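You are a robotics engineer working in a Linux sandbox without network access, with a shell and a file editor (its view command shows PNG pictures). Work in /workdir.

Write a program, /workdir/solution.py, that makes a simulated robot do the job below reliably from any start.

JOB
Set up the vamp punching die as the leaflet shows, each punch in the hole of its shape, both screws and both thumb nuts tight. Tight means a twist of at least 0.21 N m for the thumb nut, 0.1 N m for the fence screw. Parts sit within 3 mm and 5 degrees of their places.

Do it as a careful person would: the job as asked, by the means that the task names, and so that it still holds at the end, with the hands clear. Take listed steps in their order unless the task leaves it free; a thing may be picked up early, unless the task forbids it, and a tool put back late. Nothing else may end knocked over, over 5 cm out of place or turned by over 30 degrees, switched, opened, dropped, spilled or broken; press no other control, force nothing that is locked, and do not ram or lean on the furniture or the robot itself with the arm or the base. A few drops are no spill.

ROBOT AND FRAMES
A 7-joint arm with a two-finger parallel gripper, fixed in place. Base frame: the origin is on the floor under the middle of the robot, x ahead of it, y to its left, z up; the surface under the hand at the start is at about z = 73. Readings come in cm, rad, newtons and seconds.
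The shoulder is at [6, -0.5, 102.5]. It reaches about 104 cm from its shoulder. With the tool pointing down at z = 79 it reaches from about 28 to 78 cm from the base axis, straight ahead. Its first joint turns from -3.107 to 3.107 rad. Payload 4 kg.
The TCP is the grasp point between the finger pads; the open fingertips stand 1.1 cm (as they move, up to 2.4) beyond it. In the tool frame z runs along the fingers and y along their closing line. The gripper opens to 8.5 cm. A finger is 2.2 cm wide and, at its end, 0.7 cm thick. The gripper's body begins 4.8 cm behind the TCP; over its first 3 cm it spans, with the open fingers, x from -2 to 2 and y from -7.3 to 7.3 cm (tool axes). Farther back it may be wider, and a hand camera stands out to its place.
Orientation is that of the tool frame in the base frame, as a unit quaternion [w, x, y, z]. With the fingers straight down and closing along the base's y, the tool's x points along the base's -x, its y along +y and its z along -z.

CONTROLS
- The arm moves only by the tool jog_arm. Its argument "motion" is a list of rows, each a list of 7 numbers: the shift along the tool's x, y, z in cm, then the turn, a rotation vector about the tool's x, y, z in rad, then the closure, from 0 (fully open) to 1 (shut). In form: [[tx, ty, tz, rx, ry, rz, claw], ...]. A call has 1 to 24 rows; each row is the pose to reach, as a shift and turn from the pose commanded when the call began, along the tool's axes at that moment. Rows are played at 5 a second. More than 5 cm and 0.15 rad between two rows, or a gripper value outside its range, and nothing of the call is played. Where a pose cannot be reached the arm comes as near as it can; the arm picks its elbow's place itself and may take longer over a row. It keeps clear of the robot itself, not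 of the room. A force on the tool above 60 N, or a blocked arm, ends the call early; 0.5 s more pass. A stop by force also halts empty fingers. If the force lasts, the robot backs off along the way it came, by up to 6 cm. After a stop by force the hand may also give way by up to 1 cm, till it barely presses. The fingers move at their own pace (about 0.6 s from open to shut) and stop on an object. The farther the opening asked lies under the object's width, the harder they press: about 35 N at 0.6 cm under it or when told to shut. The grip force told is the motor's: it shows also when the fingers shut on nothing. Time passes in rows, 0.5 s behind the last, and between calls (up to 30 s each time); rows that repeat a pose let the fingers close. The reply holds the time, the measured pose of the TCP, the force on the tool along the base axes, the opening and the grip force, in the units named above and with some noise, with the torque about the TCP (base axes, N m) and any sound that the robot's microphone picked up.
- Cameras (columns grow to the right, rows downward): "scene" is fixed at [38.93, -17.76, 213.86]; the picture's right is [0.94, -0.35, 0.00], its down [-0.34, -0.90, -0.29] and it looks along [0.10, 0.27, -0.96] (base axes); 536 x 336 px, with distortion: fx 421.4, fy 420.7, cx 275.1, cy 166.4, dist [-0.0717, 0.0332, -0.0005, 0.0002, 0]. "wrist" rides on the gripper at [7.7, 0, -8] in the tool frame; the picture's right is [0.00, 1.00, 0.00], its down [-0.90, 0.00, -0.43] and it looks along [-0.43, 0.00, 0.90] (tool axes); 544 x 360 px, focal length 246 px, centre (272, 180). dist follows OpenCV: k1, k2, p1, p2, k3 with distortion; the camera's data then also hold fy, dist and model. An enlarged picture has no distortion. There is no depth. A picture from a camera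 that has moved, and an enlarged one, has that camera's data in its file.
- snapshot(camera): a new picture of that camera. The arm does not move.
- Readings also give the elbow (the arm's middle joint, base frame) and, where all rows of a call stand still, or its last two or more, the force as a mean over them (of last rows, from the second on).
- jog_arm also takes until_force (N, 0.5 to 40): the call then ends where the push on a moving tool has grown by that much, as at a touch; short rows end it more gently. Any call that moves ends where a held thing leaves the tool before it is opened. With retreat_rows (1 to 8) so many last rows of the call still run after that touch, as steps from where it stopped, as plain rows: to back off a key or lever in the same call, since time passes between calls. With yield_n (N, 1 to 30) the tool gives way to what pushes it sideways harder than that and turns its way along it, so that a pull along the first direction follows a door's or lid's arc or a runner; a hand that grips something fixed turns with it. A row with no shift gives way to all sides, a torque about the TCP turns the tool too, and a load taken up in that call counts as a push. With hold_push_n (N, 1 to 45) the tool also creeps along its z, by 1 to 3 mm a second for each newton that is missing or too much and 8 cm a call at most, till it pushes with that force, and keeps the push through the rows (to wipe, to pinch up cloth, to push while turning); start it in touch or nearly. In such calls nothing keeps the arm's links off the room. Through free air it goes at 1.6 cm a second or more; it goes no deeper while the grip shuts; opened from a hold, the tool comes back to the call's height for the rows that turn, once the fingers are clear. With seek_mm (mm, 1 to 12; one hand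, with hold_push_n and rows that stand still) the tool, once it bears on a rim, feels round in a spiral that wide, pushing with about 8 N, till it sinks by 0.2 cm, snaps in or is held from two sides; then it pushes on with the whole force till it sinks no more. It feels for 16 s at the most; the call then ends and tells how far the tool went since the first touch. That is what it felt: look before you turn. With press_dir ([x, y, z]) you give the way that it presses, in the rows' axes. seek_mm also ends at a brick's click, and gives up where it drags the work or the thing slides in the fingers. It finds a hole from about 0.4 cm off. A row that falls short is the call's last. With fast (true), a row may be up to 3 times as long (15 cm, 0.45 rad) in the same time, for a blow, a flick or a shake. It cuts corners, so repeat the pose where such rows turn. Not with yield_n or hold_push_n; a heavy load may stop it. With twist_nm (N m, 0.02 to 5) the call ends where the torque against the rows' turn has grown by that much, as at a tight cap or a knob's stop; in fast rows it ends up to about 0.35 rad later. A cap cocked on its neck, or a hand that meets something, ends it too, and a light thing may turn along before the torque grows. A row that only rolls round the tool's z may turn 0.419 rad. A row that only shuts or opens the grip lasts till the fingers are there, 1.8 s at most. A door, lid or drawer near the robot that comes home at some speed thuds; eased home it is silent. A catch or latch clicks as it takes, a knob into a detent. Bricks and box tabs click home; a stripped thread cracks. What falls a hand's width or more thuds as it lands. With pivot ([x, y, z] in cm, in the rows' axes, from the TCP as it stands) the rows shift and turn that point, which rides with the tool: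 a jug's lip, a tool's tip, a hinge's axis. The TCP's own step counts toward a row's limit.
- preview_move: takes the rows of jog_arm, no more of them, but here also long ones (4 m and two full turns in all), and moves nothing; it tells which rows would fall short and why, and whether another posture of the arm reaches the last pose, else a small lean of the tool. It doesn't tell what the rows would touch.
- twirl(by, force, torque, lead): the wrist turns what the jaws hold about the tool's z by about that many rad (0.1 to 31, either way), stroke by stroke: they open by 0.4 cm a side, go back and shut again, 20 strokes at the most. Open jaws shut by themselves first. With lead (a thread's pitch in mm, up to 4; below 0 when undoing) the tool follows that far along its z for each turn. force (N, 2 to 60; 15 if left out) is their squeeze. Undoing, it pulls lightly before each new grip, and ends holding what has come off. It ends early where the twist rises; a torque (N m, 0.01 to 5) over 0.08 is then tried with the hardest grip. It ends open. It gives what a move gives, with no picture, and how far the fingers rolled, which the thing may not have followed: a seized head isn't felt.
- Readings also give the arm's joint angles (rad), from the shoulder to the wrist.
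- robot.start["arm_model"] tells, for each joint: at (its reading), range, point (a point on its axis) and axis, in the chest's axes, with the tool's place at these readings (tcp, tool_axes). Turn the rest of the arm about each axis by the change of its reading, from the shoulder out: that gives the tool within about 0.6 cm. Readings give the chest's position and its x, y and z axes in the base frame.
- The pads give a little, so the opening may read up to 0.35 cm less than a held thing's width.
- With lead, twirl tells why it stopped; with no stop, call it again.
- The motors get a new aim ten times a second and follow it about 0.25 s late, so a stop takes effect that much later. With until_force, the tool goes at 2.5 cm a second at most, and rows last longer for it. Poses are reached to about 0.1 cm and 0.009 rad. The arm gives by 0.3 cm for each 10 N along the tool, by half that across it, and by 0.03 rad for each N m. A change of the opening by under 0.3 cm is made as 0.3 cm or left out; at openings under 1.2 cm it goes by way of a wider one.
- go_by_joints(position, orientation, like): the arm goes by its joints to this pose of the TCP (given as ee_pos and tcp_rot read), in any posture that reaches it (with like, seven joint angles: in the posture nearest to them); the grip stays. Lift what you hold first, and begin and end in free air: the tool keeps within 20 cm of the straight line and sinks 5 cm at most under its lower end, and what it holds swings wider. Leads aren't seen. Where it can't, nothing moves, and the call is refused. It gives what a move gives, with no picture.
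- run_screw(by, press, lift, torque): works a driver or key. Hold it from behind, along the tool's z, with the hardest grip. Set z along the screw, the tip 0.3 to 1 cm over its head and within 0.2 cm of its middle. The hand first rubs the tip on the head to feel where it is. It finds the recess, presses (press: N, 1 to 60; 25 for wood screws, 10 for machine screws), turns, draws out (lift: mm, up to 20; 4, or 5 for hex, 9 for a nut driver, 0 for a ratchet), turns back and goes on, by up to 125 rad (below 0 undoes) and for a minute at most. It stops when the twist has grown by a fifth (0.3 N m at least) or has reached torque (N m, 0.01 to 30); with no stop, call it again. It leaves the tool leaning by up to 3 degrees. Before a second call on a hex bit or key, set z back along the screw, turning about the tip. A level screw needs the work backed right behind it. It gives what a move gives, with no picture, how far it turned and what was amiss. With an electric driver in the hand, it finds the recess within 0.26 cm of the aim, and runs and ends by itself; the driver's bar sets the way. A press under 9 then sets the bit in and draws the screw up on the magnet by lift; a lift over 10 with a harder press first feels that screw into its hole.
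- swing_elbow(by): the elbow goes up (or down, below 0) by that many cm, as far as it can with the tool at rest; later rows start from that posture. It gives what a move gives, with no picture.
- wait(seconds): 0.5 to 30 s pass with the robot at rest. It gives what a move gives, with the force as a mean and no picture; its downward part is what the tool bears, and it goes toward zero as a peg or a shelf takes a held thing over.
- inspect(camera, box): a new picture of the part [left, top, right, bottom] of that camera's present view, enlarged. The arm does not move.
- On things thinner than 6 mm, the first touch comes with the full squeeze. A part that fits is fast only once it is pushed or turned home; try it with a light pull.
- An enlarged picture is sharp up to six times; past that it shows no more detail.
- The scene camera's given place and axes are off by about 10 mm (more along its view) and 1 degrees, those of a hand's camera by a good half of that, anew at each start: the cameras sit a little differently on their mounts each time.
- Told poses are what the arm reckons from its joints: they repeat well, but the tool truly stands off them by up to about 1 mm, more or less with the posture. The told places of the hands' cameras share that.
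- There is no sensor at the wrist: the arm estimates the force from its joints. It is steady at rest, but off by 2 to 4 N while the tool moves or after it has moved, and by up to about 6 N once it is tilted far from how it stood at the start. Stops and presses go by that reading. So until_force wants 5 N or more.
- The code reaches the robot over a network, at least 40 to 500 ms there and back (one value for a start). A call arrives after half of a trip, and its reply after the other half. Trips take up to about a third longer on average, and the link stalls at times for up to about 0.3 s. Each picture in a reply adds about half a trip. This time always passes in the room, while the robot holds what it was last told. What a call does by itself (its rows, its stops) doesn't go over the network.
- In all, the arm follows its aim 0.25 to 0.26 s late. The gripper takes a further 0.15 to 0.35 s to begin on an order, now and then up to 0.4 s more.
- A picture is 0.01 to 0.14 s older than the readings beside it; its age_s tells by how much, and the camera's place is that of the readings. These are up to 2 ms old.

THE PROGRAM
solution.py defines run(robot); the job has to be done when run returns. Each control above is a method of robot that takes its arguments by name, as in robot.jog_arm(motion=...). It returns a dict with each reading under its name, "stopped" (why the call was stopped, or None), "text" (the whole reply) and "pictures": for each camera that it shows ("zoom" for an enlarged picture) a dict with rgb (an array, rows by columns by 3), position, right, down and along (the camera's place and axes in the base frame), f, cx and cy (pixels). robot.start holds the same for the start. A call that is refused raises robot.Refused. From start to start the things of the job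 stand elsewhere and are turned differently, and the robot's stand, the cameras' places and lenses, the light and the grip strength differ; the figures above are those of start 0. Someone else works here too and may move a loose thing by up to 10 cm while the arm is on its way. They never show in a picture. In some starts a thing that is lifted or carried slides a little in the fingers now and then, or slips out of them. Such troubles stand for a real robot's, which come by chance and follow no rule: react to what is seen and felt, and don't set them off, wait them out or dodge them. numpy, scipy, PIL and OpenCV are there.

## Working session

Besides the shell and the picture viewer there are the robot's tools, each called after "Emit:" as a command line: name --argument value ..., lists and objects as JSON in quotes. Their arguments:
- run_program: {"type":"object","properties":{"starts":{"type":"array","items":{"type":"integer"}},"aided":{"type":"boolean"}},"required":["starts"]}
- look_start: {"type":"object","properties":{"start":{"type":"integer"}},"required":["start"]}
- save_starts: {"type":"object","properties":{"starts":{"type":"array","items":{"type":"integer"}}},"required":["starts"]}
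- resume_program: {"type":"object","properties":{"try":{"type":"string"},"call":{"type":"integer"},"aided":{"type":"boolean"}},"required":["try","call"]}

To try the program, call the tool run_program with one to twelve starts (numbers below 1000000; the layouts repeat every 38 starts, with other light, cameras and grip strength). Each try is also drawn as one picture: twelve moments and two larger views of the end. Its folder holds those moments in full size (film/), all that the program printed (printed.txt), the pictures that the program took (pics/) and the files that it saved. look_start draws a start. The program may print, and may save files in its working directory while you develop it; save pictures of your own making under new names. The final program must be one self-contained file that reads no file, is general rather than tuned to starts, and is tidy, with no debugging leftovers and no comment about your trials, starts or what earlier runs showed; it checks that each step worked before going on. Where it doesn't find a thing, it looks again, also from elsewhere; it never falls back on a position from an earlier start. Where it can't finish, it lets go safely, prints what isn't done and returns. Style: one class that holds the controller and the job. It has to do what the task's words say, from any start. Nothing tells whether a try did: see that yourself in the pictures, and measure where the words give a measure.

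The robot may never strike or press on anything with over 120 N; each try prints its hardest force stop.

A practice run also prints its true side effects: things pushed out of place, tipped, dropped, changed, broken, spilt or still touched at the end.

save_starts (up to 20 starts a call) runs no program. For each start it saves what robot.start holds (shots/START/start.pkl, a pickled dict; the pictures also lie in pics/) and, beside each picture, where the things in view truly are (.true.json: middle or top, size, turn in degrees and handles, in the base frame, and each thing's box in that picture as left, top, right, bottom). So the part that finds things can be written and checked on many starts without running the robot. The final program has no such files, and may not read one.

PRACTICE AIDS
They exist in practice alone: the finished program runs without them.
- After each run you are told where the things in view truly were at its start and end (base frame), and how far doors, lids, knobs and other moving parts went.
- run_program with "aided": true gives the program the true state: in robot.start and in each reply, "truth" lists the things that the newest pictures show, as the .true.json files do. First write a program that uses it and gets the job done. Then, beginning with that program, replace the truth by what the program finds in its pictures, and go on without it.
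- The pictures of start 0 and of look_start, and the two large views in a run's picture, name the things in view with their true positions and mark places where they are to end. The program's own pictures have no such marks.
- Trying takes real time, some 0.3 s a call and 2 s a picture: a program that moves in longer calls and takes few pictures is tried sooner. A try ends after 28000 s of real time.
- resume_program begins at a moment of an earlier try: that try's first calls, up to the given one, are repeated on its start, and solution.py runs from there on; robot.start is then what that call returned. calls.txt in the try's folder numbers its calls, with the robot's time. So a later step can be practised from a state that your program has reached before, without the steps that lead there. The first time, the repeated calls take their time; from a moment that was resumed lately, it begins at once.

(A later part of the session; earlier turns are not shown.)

```bash
cd /workdir; cat src/b_vision.py
```

```text
# ---------------------------------------------------------------- pictures

def project(view, points):
    """The pixels of points that are given in the camera's frame."""
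    return points[..., :2] / np.maximum(points[..., 2:], 0.1) * view.f + view.centre


def sample(image, pixels):
    rows = pixels.reshape(len(pixels), -1, 2).astype(np.float32)
    values = cv2.remap(image, rows, None, cv2.INTER_LINEAR, borderMode=cv2.BORDER_REPLICATE)
    return values.reshape(pixels.shape[:-1] + image.shape[2:])


def tones(view):
    """The picture on a logarithmic scale, where an edge is as strong in the shade as in the light."""
    return cv2.GaussianBlur(np.log(view.rgb + np.float32(30)), (0, 0), 0.8)


def contour(view, body, place):
    """The body's visible edge samples: points (its frame), pixels, outward normals, and which bound its colour.

    The body's place and those of the view's blockers (body, place) are given in the camera's frame.
    """
    seen, outline = facing_edges(body, inv(place)[:3, 3])
    points = carry(place, body.points[seen])
    pixels = project(view, points)
    along, outward = (project(view, points + 0.01 * way[seen] @ place[:3, :3].T) - pixels
                      for way in (body.along, body.face_a + body.face_b))
    normals = unit(along) @ [[0, 1], [-1, 0]]
    normals[(normals * outward).sum(1) < 0] *= -1
    keep = (pixels > 4).all(1) & (pixels < np.array(view.rgb.shape[1::-1]) - 5).all(1)
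    keep &= norm(along, axis=1) * points[:, 2] / view.f > 0.002
    sight = unit(carry(place, body.middle))
    for blocker, spot in view.blockers:
        middle = carry(spot, blocker.middle)
        if norm(middle - (middle @ sight) * sight) < blocker.radius + body.radius:
            back = inv(spot)
            keep[keep] = ~hidden(carry(back, points[keep]), back[:3, 3], blocker)
    return body.points[seen][keep], pixels[keep], normals[keep], (outline & body.painted[seen])[keep]


def nearest_edges(image, pixels, normals, reach):
    """How far along each normal the likeliest edge lies, and how clear it is (0 to 1)."""
    steps = np.arange(-np.ceil(reach) - 2, np.ceil(reach) + 3)
    lines = pixels[:, None] + steps[:, None] * normals[:, None]
    aside = normals[:, None] @ [[0, 1], [-1, 0]]
    left, middle, right = (sample(image, lines + k * aside) for k in (-1, 0, 1))
    band = (left + middle + right) / 3
    across = norm(band[:, 2:] - band[:, :-2], axis=2)
    lengthwise = norm(right - left, axis=2)[:, 1:-1]
    clear = (across - lengthwise).clip(0)
    clear = (clear / (across + 0.12))[:, 1:-1]
    before, here, after = across[:, :-2], across[:, 1:-1], across[:, 2:]
    steps = steps[2:-2]
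    clear = clear * ((here >= before) & (here > after))
    best = np.arange(len(pixels)), (clear * np.exp(-(steps / reach) ** 2)).argmax(1)
    fraction = (after - before)[best] / np.maximum(2 * (2 * here - before - after)[best], 1e-6)
    return steps[best[1]] + fraction.clip(-0.5, 0.5), clear[best]


def align(sightings, spread, reaches):
    """Finds the figures that bring bodies onto their edges in pictures.

    A sighting is (view, body, place), where place(figures) is the body's pose in the camera's frame.
    The figures are expected within spread of zero; reaches are the search ranges (cm) of the rounds.
    Returns the figures and, for each sighting, how well its visible samples lie on edges and their number.
    """
    spread = np.array(spread, float)
    figures = np.zeros(len(spread))
    images = [tones(view) for view, *_ in sightings]
    for reach in (*reaches, 0):
        matches, support = [], []
        for image, (view, body, place) in zip(images, sightings):
            spot = place(figures)
            points, pixels, normals, _ = contour(view, body, spot)
            if len(points) < 4:
                support.append((0, 0))
                continue
            scale = view.f / norm(carry(spot, body.middle))
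            span = max(2.0, max(reach, 0.04) * scale)
            offsets, clear = nearest_edges(image, pixels, normals, span)
            support.append(((clear * np.exp(-(offsets / span) ** 2)).mean(), len(points)))
            slopes = [((project(view, carry(place(figures + step), points)) - pixels) * normals).sum(1) / 1e-3
                      for step in np.diag(spread * 1e-3)] if reach else []
            matches.append((np.transpose(slopes), offsets, clear, np.full(len(points), span)))
        if not reach or not matches:
            break
        slopes, offsets, clear, span = (np.concatenate(column) for column in zip(*matches))
        step = np.zeros(len(spread))
        for _ in range(4):
            weights = clear / span ** 2 / (1 + (3 * (offsets - slopes @ step) / span) ** 2)
            step = np.linalg.solve(slopes.T * weights @ slopes + np.eye(len(spread)),
                                   slopes.T * weights @ offsets - figures / spread)
        figures = figures + step * spread
    return figures, np.reshape(support, (-1, 2)).T


def edge_field(image, blur):
    """Thin edges as their doubled direction times their clearness, spread over blur pixels."""
    gx, gy = (cv2.Sobel(image, cv2.CV_32F, *order, scale=0.25) for order in ((1, 0), (0, 1)))
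    cos, sin, power = ((a * b).sum(2) for a, b in ((gx - gy, gx + gy), (2 * gx, gy), (np.hypot(gx, gy),) * 2))
    strength = np.sqrt(power)
    angle = np.arctan2(sin, cos) / 2
    grid = np.dstack(np.meshgrid(*map(np.arange, image.shape[1::-1])))
    step = np.dstack([np.cos(angle), np.sin(angle)])
    ridge = (strength >= sample(strength, grid + step)) & (strength > sample(strength, grid - step))
    field = np.dstack([cos, sin]) * (ridge / (power + 0.15 ** 2))[..., None]
    return cv2.GaussianBlur(field.astype(np.float32), (0, 0), blur) * blur * 2.5


def doubled(normals):
    return np.c_[normals[:, 0] ** 2 - normals[:, 1] ** 2, 2 * normals[:, 0] * normals[:, 1]]


def grid_of(step, *reaches):
    """Shifts a step apart, up to the given reach along each axis."""
    return np.array(list(product(*[step * np.arange(-round(r / step), round(r / step) + 1) for r in reaches])))


def colour_field(view, colour, blur):
    """Which way this colour fades in the picture, spread over blur pixels; 1 where it ends at once."""
    image = cv2.GaussianBlur(np.float32(tint(view, colour)), (0, 0), blur)
    return np.dstack([cv2.Sobel(image, cv2.CV_32F, *order, scale=-0.31 * blur) for order in ((1, 0), (0, 1))])


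def slide(views, body, places, shifts, blur):
    """Rates how well the body lies on edges at each of the places, moved by each of that place's shifts."""
    total, count = np.zeros(np.shape(shifts)[:2]), np.zeros((len(places), 1))
    for view in views:
        back = inv(view.eye)
        width = max(1, blur * view.scale)
        field = edge_field(tones(view), width)
        if body.colour:
            field = np.dstack([field, colour_field(view, body.colour, width)])
        for i, place in enumerate(places):
            points, _, normals, bounding = contour(view, body, back @ place)
            if len(points):
                pattern = np.c_[doubled(normals), normals * bounding[:, None] / max(bounding.mean(), 0.3)]
                moved = carry(back @ place, points) + (shifts[i] @ back[:3, :3].T)[:, None]
                total[i] += (sample(field, project(view, moved)) * pattern[:, :field.shape[2]]).sum((1, 2))
                count[i] += len(points)
    return total / (count + 10)


def standing_out(views, body, place):
    """How much more of its colour the views show just inside the body's outline than just outside (up to 1)."""
    steps = []
    for view in views:
        _, pixels, normals, bounding = contour(view, body, inv(view.eye) @ place)
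        if bounding.any():
            lines = pixels[bounding, None] + view.scale * np.array([-0.2, -0.1, 0.15, 0.3])[:, None] * normals[bounding, None]
            steps.extend(sample(tint(view, body.colour), lines) @ [0.5, 0.5, -0.5, -0.5])
    return np.sum(steps) / (len(steps) + 10)


def best_pose(views, body, places, shifts, blur, costs=0):
    scores = slide(views, body, places, [shifts] * len(places), blur) - costs
    place, shift = np.unravel_index(scores.argmax(), scores.shape)
    return nudged(places[place], shifts[shift])


def plan_view(view, image, plane, size, cell):
    """The image as it falls on a plane, in cells from the plane's origin on."""
    onto = (inv(view.eye) @ plane)[:3, [0, 1, 3]] * (cell, cell, 1)
    lens = np.array([[view.f, 0, view.centre[0]], [0, view.f, view.centre[1]], [0, 0, 1]])
    return cv2.warpPerspective(image, lens @ onto, size, flags=cv2.INTER_LINEAR | cv2.WARP_INVERSE_MAP)


def amid(views, bodies):
    """The views, with these bodies (body, place) as blockers too."""
    return [changed(view, blockers=view.blockers + [(body, inv(view.eye) @ place) for body, place in bodies])
            for view in views]


def open_pixels(view):
    """1 where no blocker is in the picture."""
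    mask = np.ones(view.rgb.shape[:2], np.float32)
    for body, place in view.blockers:
        for corners in body.corners:
            cv2.fillConvexPoly(mask, cv2.convexHull(project(view, carry(place, corners)).astype(np.int32)), 0)
    return mask


def plan_edges(views, plane, extent, cell):
    """The edges that the views agree on in a plane."""
    size = tuple(2 * int(length / cell) for length in extent)
    field, cover = np.zeros((size[1], size[0], 2), np.float32), np.zeros(size[::-1], np.float32)
    for view in views:
        image, valid = (plan_view(view, layer, plane, size, cell / 2) for layer in (tones(view), open_pixels(view)))
        valid = cv2.erode(valid, np.ones((7, 7))) > 0.99
        field += edge_field(image, 1.6) * valid[..., None]
        cover += valid
    field = cv2.resize(field / (cover + 0.3)[..., None], None, fx=0.5, fy=0.5, interpolation=cv2.INTER_AREA)
    return Record(field=field, plane=plane @ pose((cell / 4, cell / 4, 0)), cell=cell)


def outline_matches(edges, sort):
    """Places of a flat thing whose top face lies in the plane of these edges, the likeliest first."""
    body, height = sort.body, sort.grip[1]
    rim = (abs(body.points[:, 2] - height) < 1e-6) & (body.face_b[:, 2] > 0.5)
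    points, normals = body.points[rim] / edges.cell, np.cross(body.along[rim], Z)
    half = int(norm(points[:, :2], axis=1).max()) + 2
    field = np.pad(edges.field, ((half, half), (half, half), (0, 0)))
    best, best_angle = np.zeros((2, *edges.field.shape[:2]))
    for angle in np.arange(0, np.pi * (2 if sort.turns == 1 else 1), 1.5 / half):
        turn = pose(turn=Z * angle)
        x, y = np.round(carry(turn, points)[:, :2] + half).astype(int).T
        pattern = np.zeros((2 * half + 1, 2 * half + 1, 2), np.float32)
        np.add.at(pattern, (y, x), doubled(carry(turn, normals)) / len(points))
        score = cv2.matchTemplate(field, pattern, cv2.TM_CCORR)
        best_angle[score > best] = angle
        best = np.maximum(best, score)
    peaks = np.argwhere(best == ndimage.maximum_filter(best, 7))
    return [edges.plane @ pose((x * edges.cell, y * edges.cell, -height), Z * (best_angle[y, x] + half_turn))
            for y, x in peaks[np.argsort(-best[tuple(peaks.T)])[:60]]
            for half_turn in ((0, np.pi) if sort.turns == 1 else (0,))]


def refine(views, body, place, spread, reaches):
    """Moves the body onto its edges, by about spread (shift, turn about its middle) along the outer axes.

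    Returns how well the views bear it out (its support, 0 to 1) and its place.
    """
    centred = place @ pose(body.middle)

    def moved(figures):
        return nudged(centred, figures[:3], figures[3:]) @ pose(-body.middle)

    sightings = [(view, body, lambda figures, back=inv(view.eye): back @ moved(figures)) for view in views]
    figures, (support, count) = align(sightings, np.maximum(spread, 1e-4), reaches)
    support = support @ count / max(count.sum() + 10, 0.25 * len(body.points))
    if body.colour:
        support = 0.8 * support + 0.55 * standing_out(views, body, moved(figures))
    return support, moved(figures)


def best_of(fits):
    return max(fits, key=lambda fit: fit[0])


def cut_out(view, point, radius):
    """The part of a view round this point, or None if the point is not in it."""
    seen = carry(inv(view.eye), point)
    middle, size = project(view, seen), np.array(view.rgb.shape[1::-1])
    border = 0.8 * view.f / seen[2]
    if (middle < border).any() or (middle > size - border).any():
        return None
    half = radius * view.f / seen[2] + 8
    left, top = (middle - half).clip(0).astype(int)
    right, bottom = (middle + half).astype(int)
    return changed(view, rgb=view.rgb[top:bottom, left:right], centre=view.centre - (left, top))


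def cut_outs(views, point, radius):
    return [part for part in (cut_out(view, point, radius) for view in views) if part]


HUES = {'red': (15, 18, 0.12, 0.45), 'bronze': (47, 14, 0.3, 0.55), 'gold': (77, 14, 0.35, 0.75),
        'green': (137, 18, 0.22, 0.5), 'blue': (215, 35, 0.04, 0.3)}


def tint(view, colour):
    """How much each pixel looks like this colour, from 0 to 1."""
    red, green, blue = cv2.split(tones(view))
    purity, hue = cv2.cartToPolar(red - green, green - blue)
    if colour in ('grey', 'black'):
        step = max(1, round(view.scale * (0.35 if colour == 'grey' else 0.8)))
        usual_purity, usual_tone = (cv2.resize(ndimage.median_filter(layer[step // 2::step, step // 2::step], 9), layer.shape[::-1])
                                    for layer in (purity, green))
        paler = (usual_purity - purity) / (0.5 * usual_purity + 0.04)
        darker = (usual_tone - green) / 0.3
        if colour == 'grey':
            return (paler.clip(-1, 1) + 0.5 * abs(darker).clip(0, 1) - 0.15).clip(0, 1)
        return (1.4 - purity / (0.7 * usual_purity + 0.03)).clip(0, 1) * (darker + 0.7).clip(0.25, 1)
    middle, width, weak, strong = HUES[colour]
    return np.exp(-(wrap(hue - deg(middle)) / deg(width)) ** 4) * ((purity - weak) / (strong - weak)).clip(0, 1)


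def spots(views, plane, extent, heights, colour, size, cell=0.2):
    """Points above a plane where the views agree on a spot of this colour and size, the clearest first."""
    cells = tuple(int(length / cell) for length in extent)
    total, cover = np.zeros((2, len(heights), cells[1], cells[0]), np.float32)
    for view in views:
        free = cv2.erode(open_pixels(view), np.ones((5, 5)))
        layers = np.dstack([cv2.GaussianBlur(tint(view, colour) * free, (0, 0), 1.2), free])
        for i, height in enumerate(heights):
            flat = plan_view(view, layers, plane @ pose(Z * height), cells, cell)
            total[i] += flat[..., 0]
            cover[i] += flat[..., 1]
    mean = total / np.maximum(cover, 2.5)
    mean = np.array([cv2.GaussianBlur(layer, (0, 0), 0.25 * size / cell) - cv2.GaussianBlur(layer, (0, 0), size / cell)
                     for layer in mean ** 1.5])
    peaks = np.argwhere((mean == ndimage.maximum_filter(mean, (3, 5, 5))) & (mean > 0.015))
    peaks = peaks[np.argsort(-mean[tuple(peaks.T)])]
    return carry(plane, np.c_[peaks[:, 2] * cell, peaks[:, 1] * cell, heights[peaks[:, 0]]])
```

```bash
cd /workdir; cat src/c_search.py src/d_arm.py
```

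```text
# ---------------------------------------------------------------- heights

CELL = 0.1


def relief(middle, bodies):
    """A map of how high the bodies (body, place) stand over each cell round the middle, a point on the board."""
    corner, heights = middle[:2] - 55, np.full((1100, 1100), middle[2] - 0.9, np.float32)
    for body, place in bodies:
        for corners, planes in zip(body.corners, body.hulls):
            cells = (carry(place, corners)[:, :2] - corner) / CELL
            window = tuple(slice(*np.clip((low, high + 2), 0, len(heights)).astype(int))
                           for low, high in zip(cells.min(0), cells.max(0)))
            x, y = (axis * CELL + start for axis, start in zip(np.ogrid[window], corner))
            top, bottom = np.inf, -np.inf
            for a, b, c, d in planes @ inv(place):
                level = -(a * x + b * y + d) / (c if abs(c) > 1e-4 else 1e-4)
                top, bottom = (np.minimum(top, level), bottom) if c >= -1e-4 else (top, np.maximum(bottom, level))
            heights[window] = np.maximum(heights[window], np.where(top >= bottom, top, 0))
    return Record(corner=corner, heights=heights, level=middle[2])


def widened(ground, margin):
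    """The map with everything on it grown sideways by the margin, or shrunk if that is below zero."""
    size = 2 * round(abs(margin) / CELL) + 1
    grow = cv2.dilate if margin > 0 else cv2.erode
    return changed(ground, heights=grow(ground.heights, cv2.getStructuringElement(cv2.MORPH_ELLIPSE, (size, size))))


def height_at(ground, points):
    cells = ((points[..., :2] - ground.corner) / CELL + 0.5).astype(int).clip(0, len(ground.heights) - 1)
    return ground.heights[cells[..., 0], cells[..., 1]]


def sunk(ground, points):
    """How far the deepest of the points lies under the map's surface."""
    return (height_at(ground, points) - points[..., 2]).max(-1)


# ---------------------------------------------------------------- recognising parts

def attitudes(sort, tilts):
    """Ways that a part may be turned, with its axis at these angles from upright."""
    result = []
    for tilt in tilts:
        steps = 32 if np.sin(tilt) < 0.1 else 4 if np.sin(tilt) > 0.98 else 16
        spins = circle_of(steps)[:steps // sort.turns] if sort.turns else [0]
        result += [pose(turn=Z * heading) @ pose(turn=Y * tilt) @ pose(turn=Z * spin)
                   for heading in circle_of(max(1, round(24 * np.sin(tilt)))) for spin in spins]
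    return result


def unrest(sort, place, ground):
    """How far (cm) a thing at this place is from resting on the ground: afloat, sunk in or off its balance."""
    points = carry(place, sort.body.points)
    depth = sunk(ground, points)
    beside = height_at(ground, points + 0.25 * np.array([X, Y, -X, -Y, 0 * Z])[:, None]).max(0)
    touching = np.float32(points[points[:, 2] + depth < beside + 0.2, :2])
    inside = cv2.pointPolygonTest(cv2.convexHull(touching), carry(place, sort.balance)[:2], True)
    return max(0, abs(depth) - 0.25) + max(0, -inside - 0.2)


def recognise(views, sort, spot, ground):
    """The support and the pose of a small part that rests on the ground near the spot."""
    views = cut_outs(views, spot, 5)
    tilts = [0, 82, 90, 180]
    if np.ptp(height_at(ground, spot + grid_of(0.5, 2.5, 2.5, 0))) > 0.3:
        tilts += [20, 40, 60, 110]
    places = [pose(spot) @ turn @ pose(-sort.spot) for turn in attitudes(sort, deg(tilts))]
    shifts = np.tile(grid_of(0.16, 0.8, 0.8, 0), (len(places), 1, 1))
    for place, shift in zip(places, shifts):
        shift[:, 2] = sunk(ground, carry(place, sort.body.points[::3]) + shift[:, None])
    scores = slide(views, sort.body, places, shifts, 0.11)
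    places = [nudged(place, shift[score.argmax()]) for place, shift, score in zip(places, shifts, scores)]
    scores = scores.max(1) - [0.3 * unrest(sort, place, ground) for place in places]
    fits = []
    for i in np.argsort(-scores)[:5]:
        support, place = refine(views, sort.body, places[i], (0.3, 0.3, 0.1, 0.1, 0.1, 0.2), (0.25, 0.18, 0.12, 0.08))
        fits.append((support * min(1, 0.2 + 0.4 * len(views)) - 0.25 * unrest(sort, place, ground), place))
    return best_of(fits)


def find_small(views, sort, count, area, extent, ground):
    """Likely (support, pose) of small parts of a sort over an area; it goes on till count of them are sure."""
    found = []
    width = np.ptp(sort.outline[:, 0])
    for spot in spots(views, area, extent, np.arange(-0.3, 10, 0.7), sort.colour, width)[:count + 9]:
        sure = [carry(place, sort.spot) for support, place in found if support > sort.sure]
        if len(sure) >= count + (sort is SCREW):
            break
        if all(norm(other[:2] - spot[:2]) > width / 2 for other in sure):
            found = distinct(sort, found + [recognise(views, sort, spot, ground)])
    return found


def distinct(sort, fits):
    """The fits, best first, less those that are at the place of a better one."""
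    kept = []
    for support, place in sorted(fits, key=lambda fit: -fit[0]):
        if all(norm(carry(place, sort.body.middle) - carry(other, sort.body.middle)) > 1 for _, other in kept):
            kept.append((support, place))
    return kept


def find_flat(views, edges_at, sort, ground):
    """The support and the pose of a flat thing, given the edges at each height. It may lie askew on something."""
    fits = []
    for rise in (0, 0.7, 1.4, 2.2, 3.2, 4.5)[:1 if sort is DRIVER else None]:
        places = outline_matches(edges_at(1 + rise), sort)
        if not rise:
            places = [place for place in places if abs(sunk(ground, carry(place, [sort.balance * (1, 1, 0)]))) < 0.7]
        for place in places[:10 if sort.turns == 1 else 6]:
            seeing = [view for view in views if len(contour(view, sort.body, inv(view.eye) @ place)[0]) > 20]
            tilt = 0.1 * bool(rise)
            fits.append(refine(seeing, sort.body, place, (0.5, 0.5, 0.3, tilt, tilt, 0.05),
                               (0.6, 0.6, 0.4, 0.3, 0.2, 0.15) if rise else (0.4, 0.3, 0.15)))
        if fits and best_of(fits)[0] > sort.sure + 0.08:
            break
    return sorted(fits, key=lambda fit: -fit[0])[:1]


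def find_seated(views, sort, seat):
    """The support and the pose of a part in its seat; a screw or nut may have been turned down from there."""
    depths = np.linspace(0, sort.thread.length, 3) if sort.thread else [0]
    return best_of(refine(views, sort.body, nudged(seat, -Z * depth), (0.2, 0.2, 0.3, 0.05, 0.05, 0.05), (0.3, 0.2, 0.1))
                   for depth in depths)


def find_base(views, area, extent):
    """The support and the pose of the die's base, which stands somewhere on this area."""
    edges = plan_edges(views, area @ pose(Z * BASE.grip[1]), extent, 0.4)
    return best_of(refine(views, BASE.body, place, (1, 1, 1, 0, 0, 0.05), (0.8, 0.6, 0.4, 0.3, 0.2))
                   for place in outline_matches(edges, BASE)[:12])


def track(views, sort, place):
    """The support and the pose of a flat thing that may have been pushed a little over what it lies on."""
    turned = [nudged(place, turn=Z * angle) for angle in deg(np.arange(-6, 7, 1.5))]
    stayed, pushed = (refine(views, sort.body, guess, (0.3, 0.3, 0, 0, 0, 0.03), (0.25, 0.15, 0.1, 0.06))
                      for guess in (place, best_pose(views, sort.body, turned, grid_of(0.15, 1.5, 1.5, 0), 0.12)))
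    return pushed if pushed[0] > stayed[0] + 0.02 else stayed


def locate(views, sort, place, ground):
    """The support and the pose of a thing that is seen closely, about at this place."""
    def fit(guess):
        return refine(views, sort.body, guess, (0.2, 0.2, 0.2, 0.1, 0.1, 0.1), (0.2, 0.12, 0.08, 0.08))

    guesses = [place]
    if sort is SCREW and place[2, 2] > 0.9:
        guesses += [pose(place[:3, 3], (*lean, 0)) for lean in disc(deg(22), corners=8)]
    fits = [fit(place), fit(best_pose(views, sort.body, guesses, grid_of(0.12, 0.6, 0.6, 0.6), 0.08))]
    if sort.colour and (best_of(fits)[0] < sort.sure + 0.1 or abs(place[2, 2]) < 0.95):
        area = pose((*carry(place, sort.body.middle)[:2] - 4, ground.level))
        fits += find_small(views, sort, 1, area, (8, 8), ground)[:1]
    support, place = best_of(fits)
    if sort is NUT:
        # Seen from its flat side a nut fits well either way up; its boss, when on top, is never as clear.
        fits = (support, place), fit(place @ pose(2 * sort.spot, X * np.pi))
        support, place = max(fits, key=lambda one: one[0] * (1 + 0.3 * max(0, -one[1][2, 2]))
                             - 0.3 * min(0.3, unrest(sort, one[1], ground)))
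    return support, place


def settled(views, sort, place, ground):
    """The pose put quite upright and down on the ground, if it is about so."""
    upward = place[:3, 2] * np.sign(place[2, 2])
    if upward[2] > np.cos(deg(9)) and np.ptp(sort.outline @ place[2, :2]) < 0.3:
        place = nudged(place @ pose(sort.body.middle), turn=turn_onto(upward, Z)) @ pose(-sort.body.middle)
    depth = sunk(ground, carry(place, sort.body.points))
    place = nudged(place, Z * depth * (abs(depth) < 0.2))
    return refine(views, sort.body, place, (0.1, 0.1, 0, 0, 0, 0.05), (0.1, 0.08))[1]


def find_in_hand(view, sort, expected, pinch, downs):
    """The pose of a held part that may have slid down between the pads, or turned round the pinch.

    Its weight has pulled it along the directions downs. A slide along the line of sight cannot be told.
    """
    sight = unit(carry(expected, sort.spot) - view.eye[:3, 3])
    ways = [unit(down * (1, 0, 1)) for down in downs if norm(np.cross(unit(down * (1, 0, 1)), sight)) > 0.4]
    shifts = np.array([0 * Z] + [way * length for way in ways for length in np.arange(-0.15, 1.3, 0.05)])
    angles = np.zeros(1) if sort.colour else deg(np.arange(-12, 13))
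    places = [pose(pinch, Y * angle) @ pose(-pinch) @ expected for angle in angles]
    scores = slide([view], sort.body, places, [shifts] * len(places), 0.07)
    scores -= 0.05 * norm(shifts, axis=1) + 0.1 * abs(angles[:, None])
    unmoved = scores[abs(angles) < deg(1.5)][:, norm(shifts, axis=1) < 0.22].max()
    angle, shift = np.unravel_index(scores.argmax(), scores.shape)
    return nudged(places[angle], shifts[shift]) if scores.max() > unmoved + 0.04 else expected


# ---------------------------------------------------------------- the arm and its hand

SHOULDER, UPPER_ARM, FOREARM, WRIST_TO_TCP = np.array([6, 0, 102.5]), 42.08, 31.44, 30.95
FULL_OPENING = 8.5
PAD_FRAME = np.eye(4)[:, [2, 0, 1, 3]]


def hand(yaw, pitch=0):
    """The hand pointing down with its camera toward yaw, then pitched toward the camera's side."""
    return pose(turn=Z * (yaw + np.pi)) @ pose(turn=Y * (np.pi + pitch))


def tool_at(joints):
    """The tool's pose for joint angles that keep the elbow in the arm's upright plane."""
    q1, q2, _, q4, q5, q6, q7 = joints
    return (pose(SHOULDER, Z * q1) @ pose(turn=Y * q2) @ pose(Z * UPPER_ARM, Y * q4) @ pose(Z * FOREARM, -Z * q5)
            @ pose(turn=Y * q6) @ pose(Z * WRIST_TO_TCP, Z * (np.pi - q7)))


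def postures(tool):
    """The inverses of tool_at, with the wrist bent either way; beyond the arm's reach, the stretched arm's."""
    x, y, z = tool[:3, 3] - WRIST_TO_TCP * tool[:3, 2] - SHOULDER
    bend = (x * x + y * y + z * z - UPPER_ARM ** 2 - FOREARM ** 2) / (2 * UPPER_ARM * FOREARM)
    q1, q4 = np.arctan2(y, x), np.arccos(min(0.98, max(-0.8, bend)))
    q2 = np.arctan2(np.hypot(x, y), z) - np.arctan2(FOREARM * np.sin(q4), UPPER_ARM + FOREARM * np.cos(q4))
    wrist = (pose(turn=Z * q1) @ pose(turn=Y * (q2 + q4))).T @ tool
    return [np.array([q1, q2, 0, q4, -np.arctan2(way * wrist[1, 2], way * wrist[0, 2]), way * np.arccos(min(1, wrist[2, 2])),
                      np.arctan2(way * wrist[2, 1], way * wrist[2, 0])]) for way in (1, -1)]


def awkwardness(joints):
    _, q2, _, q4, q5, q6, q7 = joints
    roll = max(abs(q7), abs(q7 + q5) * (abs(q6) < 0.4))
    spare = np.array([q2 + 0.35, q4 - 0.25, 2.48 - q4, 2.0 - abs(q5), abs(q6) - 0.2, 1.95 - abs(q6), 2.75 - roll])
    return 100 * (spare.min() < 0) + (0.3 - spare).clip(0).sum() + 0.03 * abs(q7) + 0.3 * (q6 < 0)


def joints_for(tool):
    return min(postures(tool), key=awkwardness)


def strain(tool):
    """How awkward the pose is for the arm: 0 when easy, infinite when out of range."""
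    least = min(map(awkwardness, postures(tool)))
    return least if least < 100 else np.inf


def raised(tool, rise):
    """The pose that much higher, or as near to that as the arm gets."""
    if rise <= 0:
        return tool
    joints = joints_for(nudged(tool, Z * rise))
    joints[5] = np.clip(joints[5], -1.97, 1.97)
    return tool_at(joints)


def bearing(point):
    return yaw_of(point - SHOULDER)


def outward(point, turn=0):
    """The level direction away from the robot at this point, turned to the left by so many degrees."""
    return carry(pose(turn=Z * (bearing(point) + deg(turn))), X)


def tip_reach(opening):
    """How far the fingertips stand beyond the TCP."""
    return np.sqrt(5.9 ** 2 - (opening / 2 - 0.49) ** 2) - 3.4


def pads(opening):
    """The two finger pads with their rubber faces, in PAD_FRAME."""
    middle = tip_reach(opening) - 1.875
    rounded, square = oblong(3.75, 2.2, middle, rounding=0.48), oblong(3.75, 2.2, middle)
    outline = np.r_[rounded[:4], square[1:3], rounded[12:]]
    return shape(*[(outline, *sorted(side * (opening / 2 + np.array(layer))))
                   for side in (-1, 1) for layer in ((0, 0.15), (0.15, 0.66))], spacing=0.13)


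def fingers(opening):
    """What the hand hides from its own camera, in the tool's frame."""
    tip = tip_reach(opening)
    return shape(*[(finger, tip - 6, tip + 0.03) for finger in
                   (oblong(2.26, 1.5, 0, side * (opening / 2 + 0.72)) for side in (-1, 1))],
                 *[(oblong(3, 5, 0, side * (opening / 2 + 2.8)), -9, tip - 3.3) for side in (-1, 1)], spacing=9)


def between(start, end, share):
    return nudged(start, share * (end[:3, 3] - start[:3, 3]), share * turn_of(end @ inv(start)))


def line(start, end, step):
    """Poses along the straight way, at most step apart."""
    count = int(max(norm(end[:3, 3] - start[:3, 3]) / step, norm(turn_of(end @ inv(start))) / 0.13)) + 1
    return [between(start, end, (i + 1) / count) for i in range(count)]


def swing(start, end, joints, step):
    """Poses along the way on which all joints turn evenly, from about the given angles on."""
    first = joints + min((wrap(posture - joints) for posture in postures(start)), key=norm)
    last = joints_for(end)
    count = 4
    while True:
        poses = [tool_at(first + (last - first) * i / count) for i in range(count + 1)]
        longest = max(max(norm(b[:3, 3] - a[:3, 3]) / step, norm(turn_of(b @ inv(a))) / 0.14)
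                      for a, b in zip(poses, poses[1:]))
        if longest <= 1:
            return line(start, poses[1], step + 0.1) + poses[2:-1] + line(poses[-2], end, step + 0.1)
        count = int(count * longest) + 1
```

```bash
cd /workdir; cat src/d_plan.py
```

```text
# ---------------------------------------------------------------- choosing grips

def box_skin(x, y, z, step):
    points = np.array(list(product(*[np.linspace(*span, int(np.ptp(span) / step + 1.99)) for span in (x, y, z)])))
    return points[((points == points.min(0)) | (points == points.max(0))).any(1)]


@lru_cache
def hand_points(width, opening):
    """Points of the fingers, and of the rest of the hand, while it closes from the opening to the width."""
    tip, inner, outer = tip_reach(width), width / 2, opening / 2
    finger = np.r_[box_skin((-1.1, 1.1), (inner, outer + 0.7), (tip - 0.55, tip), 0.37),
                   box_skin((-1.1, 1.1), (inner, outer + 1.3), (tip - 2, tip - 0.55), 0.37),
                   box_skin((-1.1, 1.1), (inner, outer + 1.3), (tip - 3.5, tip - 2.4), 0.6)]
    rest = np.r_[box_skin((-1.4, 1.4), (inner + 0.5, outer + 3.4), (tip - 5, tip - 3.5), 1.1),
                 box_skin((-2, 2), (inner + 1, min(outer + 4.3, 7.3)), (tip - 6.5, tip - 5), 1.4),
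                 box_skin((-2, 2), (0, 6.3 + opening / 8.5), (-8, -4.8), 1.5), box_skin((6.5, 9.7), (0, 1.4), (-11.4, -8.3), 1.6),
                 box_skin((4, 7.4), (0, 4.8), (-16.5, -13.5), 1.7), box_skin((-5.5, -3.1), (0, 2), (-12, -8), 2),
                 [(x, y, z) for x, y in disc(9.2, corners=12)[:7] for z in np.arange(-9.5, -36, -2.5)]]
    return [np.r_[half, half * (1, -1, 1)] for half in (finger, rest)]


def holds(sort):
    """Ways to pinch a part: a frame with y along the closing line, the width, the length of touch along z, a cost."""
    result = []
    for number, (outline, bottom, top, *_) in enumerate(sort.prisms[:2 if sort.body.top > 2 and sort.colour else 1]):
        asides = [0, 2, -2, 4, -4] if not sort.colour else [0, 0.3, -0.3] if sort.turns and not number else [0]
        for angle, aside in product(circle_of(4)[:4 // (sort.turns or 4)], asides):
            frame = pose(turn=Z * angle) @ pose((aside, 0, (bottom + top) / 2))
            result.append((frame, np.ptp(outline @ frame[:2, 1]), top - bottom, number + 0.4 * abs(aside)))
    if sort.colour:
        result.append((pose(sort.body.middle, X * sort.lying), sort.body.top, 0.5, 2.2))
    return [hold for hold in result if hold[1] < 7]


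def grips(sort, gap):
    """The hand's attitudes in a part's frame, each with the offsets that put the pads on the part and their costs."""
    result = []
    offsets = grid_of(0.125, 1.25, 0, 1.25)

    def within_pads(points):
        points = points + offsets[:, None] - 0.75 * Z
        return np.minimum(1.1 - abs(points[..., 0]), -points[..., 2])

    for frame, width, length, cost in holds(sort):
        points = carry(inv(frame), sort.body.points)
        wider = points[abs(points[:, 1]) > width / 2 + 0.12]
        for tilt in circle_of(48) if sort.colour else deg([0, 7.5, -7.5, 15, -15]):
            turn = pose(turn=Y * (np.pi + tilt))
            touch = within_pads(np.outer(np.linspace(-0.45, 0.45, 10) * length, turn[2, :3]))
            firm = (touch / 0.35).clip(0, 1).mean(1) * length / min(length, 1.2)
            costs = cost + 2 * (1 - firm).clip(0) + 0.25 * abs(offsets[:, 0]) + 0.1 * abs(offsets[:, 2] + 0.4)
            costs[(firm < 0.4) | (within_pads(wider @ turn[:3, :3]) > -0.15).any(1)] = np.inf
            result += priced(Record(pose=frame @ turn @ pose(-Z * (tip_reach(width) - 0.75)), offsets=-offsets,
                                    width=width, opening=np.ptp(points[:, 1]) + 2 * gap), costs)
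    return result


def priced(grip, costs):
    """A list with the grip at these costs, less the offsets that are ruled out; empty if all are."""
    keep = np.isfinite(costs)
    return [changed(grip, offsets=grip.offsets[keep], costs=costs[keep])] * bool(keep.any())


def axial(options):
    """The grips that hold a part from above and on its axis."""
    return [kept for grip in options if grip.pose[2, 2] < -0.9999
            for kept in priced(grip, np.where(grip.offsets[:, 0] == 0, grip.costs, np.inf))]


def cheapest(options, works=bool):
    """The best of the grips that works, with its best offset alone; None if there is none."""
    for grip in sorted(options, key=lambda option: option.costs.min()):
        best = grip.costs.argmin()
        grip = changed(grip, pose=grip.pose @ pose(grip.offsets[best]), offsets=np.zeros((1, 3)), costs=grip.costs[[best]])
        if works(grip):
            return grip
    return None


def alike(sort, place):
    """The poses in which the part is just where it is at this place."""
    level = 0 if sort.turns else np.arctan2(place[2, 1], place[2, 0]) * (abs(place[2, 2]) < 0.9999)
    angles = circle_of(sort.turns or 16)
    if not sort.turns and abs(place[2, 2]) < 0.5:
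        angles = np.r_[angles, deg([-8, 8, 172, 188])]
    spins = [place @ pose(turn=Z * (level + angle)) for angle in angles]
    return spins + [spin @ pose(Z * sort.body.top, Y * np.pi) for spin in spins if sort.flips]


def likeness(sort, place, wanted):
    """How far (cm, rad) the part at this place is from the wanted one."""
    gap = norm(carry(place, sort.body.middle) - carry(wanted, sort.body.middle))
    angle = min(norm(turn_of(inv(wanted) @ same)) if sort.turns else np.arccos(min(1, same[:3, 2] @ wanted[:3, 2]))
                for same in alike(sort, place))
    return gap, angle


def surroundings(ground):
    """The map of heights with the margins that the fingers need and like, and those for the hand."""
    return Record(ground=ground, tight=widened(ground, 0.1), roomy=widened(ground, 0.4), wide=widened(ground, 0.7),
                  near=widened(widened(ground, 1.3), 1.3))


def hand_costs(tool, grip, room, slack=0.0):
    """What it costs to bring the hand down to each of the grip's offsets from this pose; infinite where it can't."""
    tilt, roll = np.arccos(min(1, -tool[2, 2] * 0.999999)), abs(tool[2, 1])
    cost = 0.5 * tilt ** 2 + 6 * roll ** 2 if tilt < deg(64) and roll < 0.4 else np.inf
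    if cost < np.inf:
        middle = tool @ pose(grip.offsets.mean(0))
        cost += strain(middle) + 0.5 * strain(nudged(middle, Z * 7))
    if cost == np.inf:
        return np.full(len(grip.offsets), np.inf)
    shifts = (grip.offsets @ tool[:3, :3].T)[:, None]

    def depth(layer, points):
        points = carry(tool, points)
        points = points[height_at(room.near, points + shifts.mean(0)) > points[:, 2] + shifts[..., 2].min() - 1]
        return sunk(layer, points + shifts) if len(points) else np.full(len(shifts), -1)

    fingertips, rest = hand_points(grip.width, grip.opening)
    blocked = (depth(room.tight, fingertips) > slack - 0.07) | (depth(room.wide, rest) > slack - 0.4)
    return np.where(blocked, np.inf, cost + 2 * (depth(room.roomy, fingertips) + 0.22).clip(0, 0.5))


def narrowed(options, sort, place, room):
    """The grips with which the part can be taken from this place or put there, with the cost of that added."""
    poses = alike(sort, place)
    return [kept for grip in options for kept in
            priced(grip, grip.costs + np.min([hand_costs(same @ grip.pose, grip, room) for same in poses], axis=0))]


def tool_for(grip, sort, place, room, slack=0.01):
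    """The best pose of the tool while this one grip has the part at the place; None if there is none."""
    cost, tool = min(((hand_costs(same @ grip.pose, grip, room, slack)[0], same @ grip.pose)
                      for same in alike(sort, place)), key=lambda option: option[0])
    return tool if cost < np.inf else None


def clearance(ground):
    """A map of how far the bare board reaches round each cell."""
    bare = np.uint8(abs(ground.heights - ground.level) < 0.05)
    return changed(ground, heights=cv2.distanceTransform(bare, cv2.DIST_L2, 5) * CELL)


def free_spots(ground):
    """Points on the bare board with room round them, in easy reach; the best first."""
    room = clearance(ground).heights[::5, ::5]
    points = np.indices(room.shape).reshape(2, -1).T * 5 * CELL + ground.corner
    room = room.ravel()
    merit = np.where(room > 2.5, room.clip(0, 7) - 0.15 * abs(norm(points - SHOULDER[:2], axis=1) - 56), -np.inf)
    result = []
    while len(result) < 6 and merit.max() > -np.inf:
        result.append(np.r_[points[merit.argmax()], ground.level])
        merit[norm(points - result[-1][:2], axis=1) < 6] = -np.inf
    return result


def resting_places(sort, origin, ground):
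    """Stops on free spots for a part that comes from the origin, each with its place, its way to rest and a cost."""
    ways = []
    if sort.colour:
        ways += [(heading, sort.lying, 0.3 * sort.flips) for heading in (0, 180, -25, -155, 25, 155, 90, -90)]
    if sort is not SCREW and sort is not SLOT:
        ways += [(heading, 0, 1.5 * (sort.body.top > 3)) for heading in (0, 90, 45, -45)[:4 if sort.turns else 1]]
    if origin[2, 2] < -0.9 and not sort.flips:
        ways.append((0, np.pi, 0.5))
    stops = []
    for (rank, spot), (heading, tilt, cost) in product(enumerate(free_spots(ground)), ways):
        place = pose(spot, Z * (bearing(spot) + deg(heading))) @ pose(turn=X * tilt) @ pose(-sort.body.middle)
        points = carry(place, sort.body.points)
        if height_at(ground, points).max() < ground.level + 0.05:
            stops.append(Record(place=nudged(place, Z * (ground.level - points[:, 2].min())), way=(heading, tilt),
                                cost=cost + 0.08 * rank + 0.01 * norm(spot - origin[:3, 3])))
    return sorted(stops, key=lambda stop: stop.cost)


def leading_on(stops, sort, onward, room):
    """The stops from which one of the onward grips can take the part, with the cost of that added; the best first."""
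    pairs = ((stop, cheapest(narrowed(onward, sort, stop.place, room))) for stop in stops)
    return sorted((changed(stop, cost=stop.cost + grip.costs[0]) for stop, grip in pairs if grip),
                  key=lambda stop: stop.cost)


def leading_to(stops, sort, options, room):
    """The grips that can put the part down at one of the stops, with the cost of the whole way on."""
    best_stops = {stop.way: stop for stop in reversed(stops)}.values()
    found = [changed(grip, costs=grip.costs + stop.cost)
             for stop in best_stops for grip in narrowed(options, sort, stop.place, room)]
    return list({grip.pose.tobytes(): grip for grip in sorted(found, key=lambda grip: -grip.costs.min())}.values())


def choose_grip(sort, place, seat, room, gap):
    """A grip on the part, and where to take it with that: to its seat, or to a stop that leads to a better grip.

    Without a seat the part only has to go to a free spot. Returns two None if it cannot be gripped.
    """
    def plans_for(choices, target, cost):
        grip = cheapest(narrowed(choices, sort, target, room),
                        lambda grip: all(tool_for(grip, sort, end, room) is not None for end in (place, target)))
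        return [(cost + grip.costs[0], grip, target)] if grip else []

    options = grips(sort, gap)
    picks, onward, plans = narrowed(options, sort, place, room), options, []
    if picks and seat is not None:
        onward = narrowed(axial(options) if sort is NUT else options, sort, seat, room)
        plans = plans_for(axial(picks) if sort is NUT else picks, seat, 0)
    if picks and not (plans and plans[0][0] < 2.5):
        stops = resting_places(sort, place, room.wide)
        for _ in range(3):
            useful = leading_on(stops, sort, onward, room)
            plans += islice((plan for stop in useful for plan in plans_for(picks, stop.place, stop.cost)), 6)
            if plans:
                break
            onward = leading_to(useful, sort, options, room)
    return min(plans, key=lambda plan: plan[0], default=(0, None, None))[1:]


def ways_out(sort, place, room):
    """Shifts over the board that give the fingers room beside a part that is hemmed in; the best first."""
    points, space, solid = carry(place, sort.body.points), clearance(room.ground), widened(room.ground, -0.2)
    pinches = np.array([carry(place @ frame, [(x, side * (width / 2 + 0.6), 0) for x in (-0.7, 0, 0.7) for side in (-1, 1)])
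                        for frame, width, *_ in holds(sort) if abs((place @ frame)[2, 1]) < 0.4 or not sort.turns])
    options = []
    for shift in grid_of(0.5, 4, 4, 0):
        swept = points + np.outer(np.linspace(0, 1, 8), shift)[:, None]
        if norm(shift) > 0.9 and sunk(solid, swept).max() < max(0.15, sunk(solid, points) + 0.01):
            free = height_at(space, pinches + shift).min(1).max()
            options.append((min(free, 2) + 0.5 * min(height_at(space, points + shift).min(), 1) - 0.15 * norm(shift), shift))
    return [shift for _, shift in sorted(options, key=lambda option: -option[0])[:12]]


def choose_drag(sort, place, room):
    """The pose of the shut fingers on a part that is hemmed in, and the shift that draws it clear; or two None."""
    if sort.body.top > 2 and abs(place[2, 2]) > 0.7:
        return None, None
    top = np.r_[carry(place, sort.spot)[:2], carry(place, sort.body.corners[0])[:, 2].max()]
    tips, aside, pinches = hand_points(0, 0)[0], grid_of(0.2, 0.6, 0.6, 0), grips(sort, 0.25)
    for shift in ways_out(sort, place, room):
        options = []
        for yaw, lean in product(circle_of(24), deg([0, 12, 25])):
            tool = pose(turn=outward(top, -90) * lean) @ hand(yaw)
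            turned = carry(tool, tips)
            tool[:3, 3] = top - turned[turned[:, 2] < turned[:, 2].min() + 0.05].mean(0)
            fist = Record(width=0, opening=0, offsets=aside @ tool[:3, :3])
            costs = sum(hand_costs(nudged(tool, share * shift), fist, room) for share in (0, 0.5, 1))
            costs = costs + 3 * norm(aside, axis=1) + 4 * lean
            options.append((-costs.min(), nudged(tool, aside[costs.argmin()])))
        merit, tool = best_of(options)
        if merit > -np.inf and narrowed(pinches, sort, nudged(place, shift), room):
            return tool, shift
    return None, None
```

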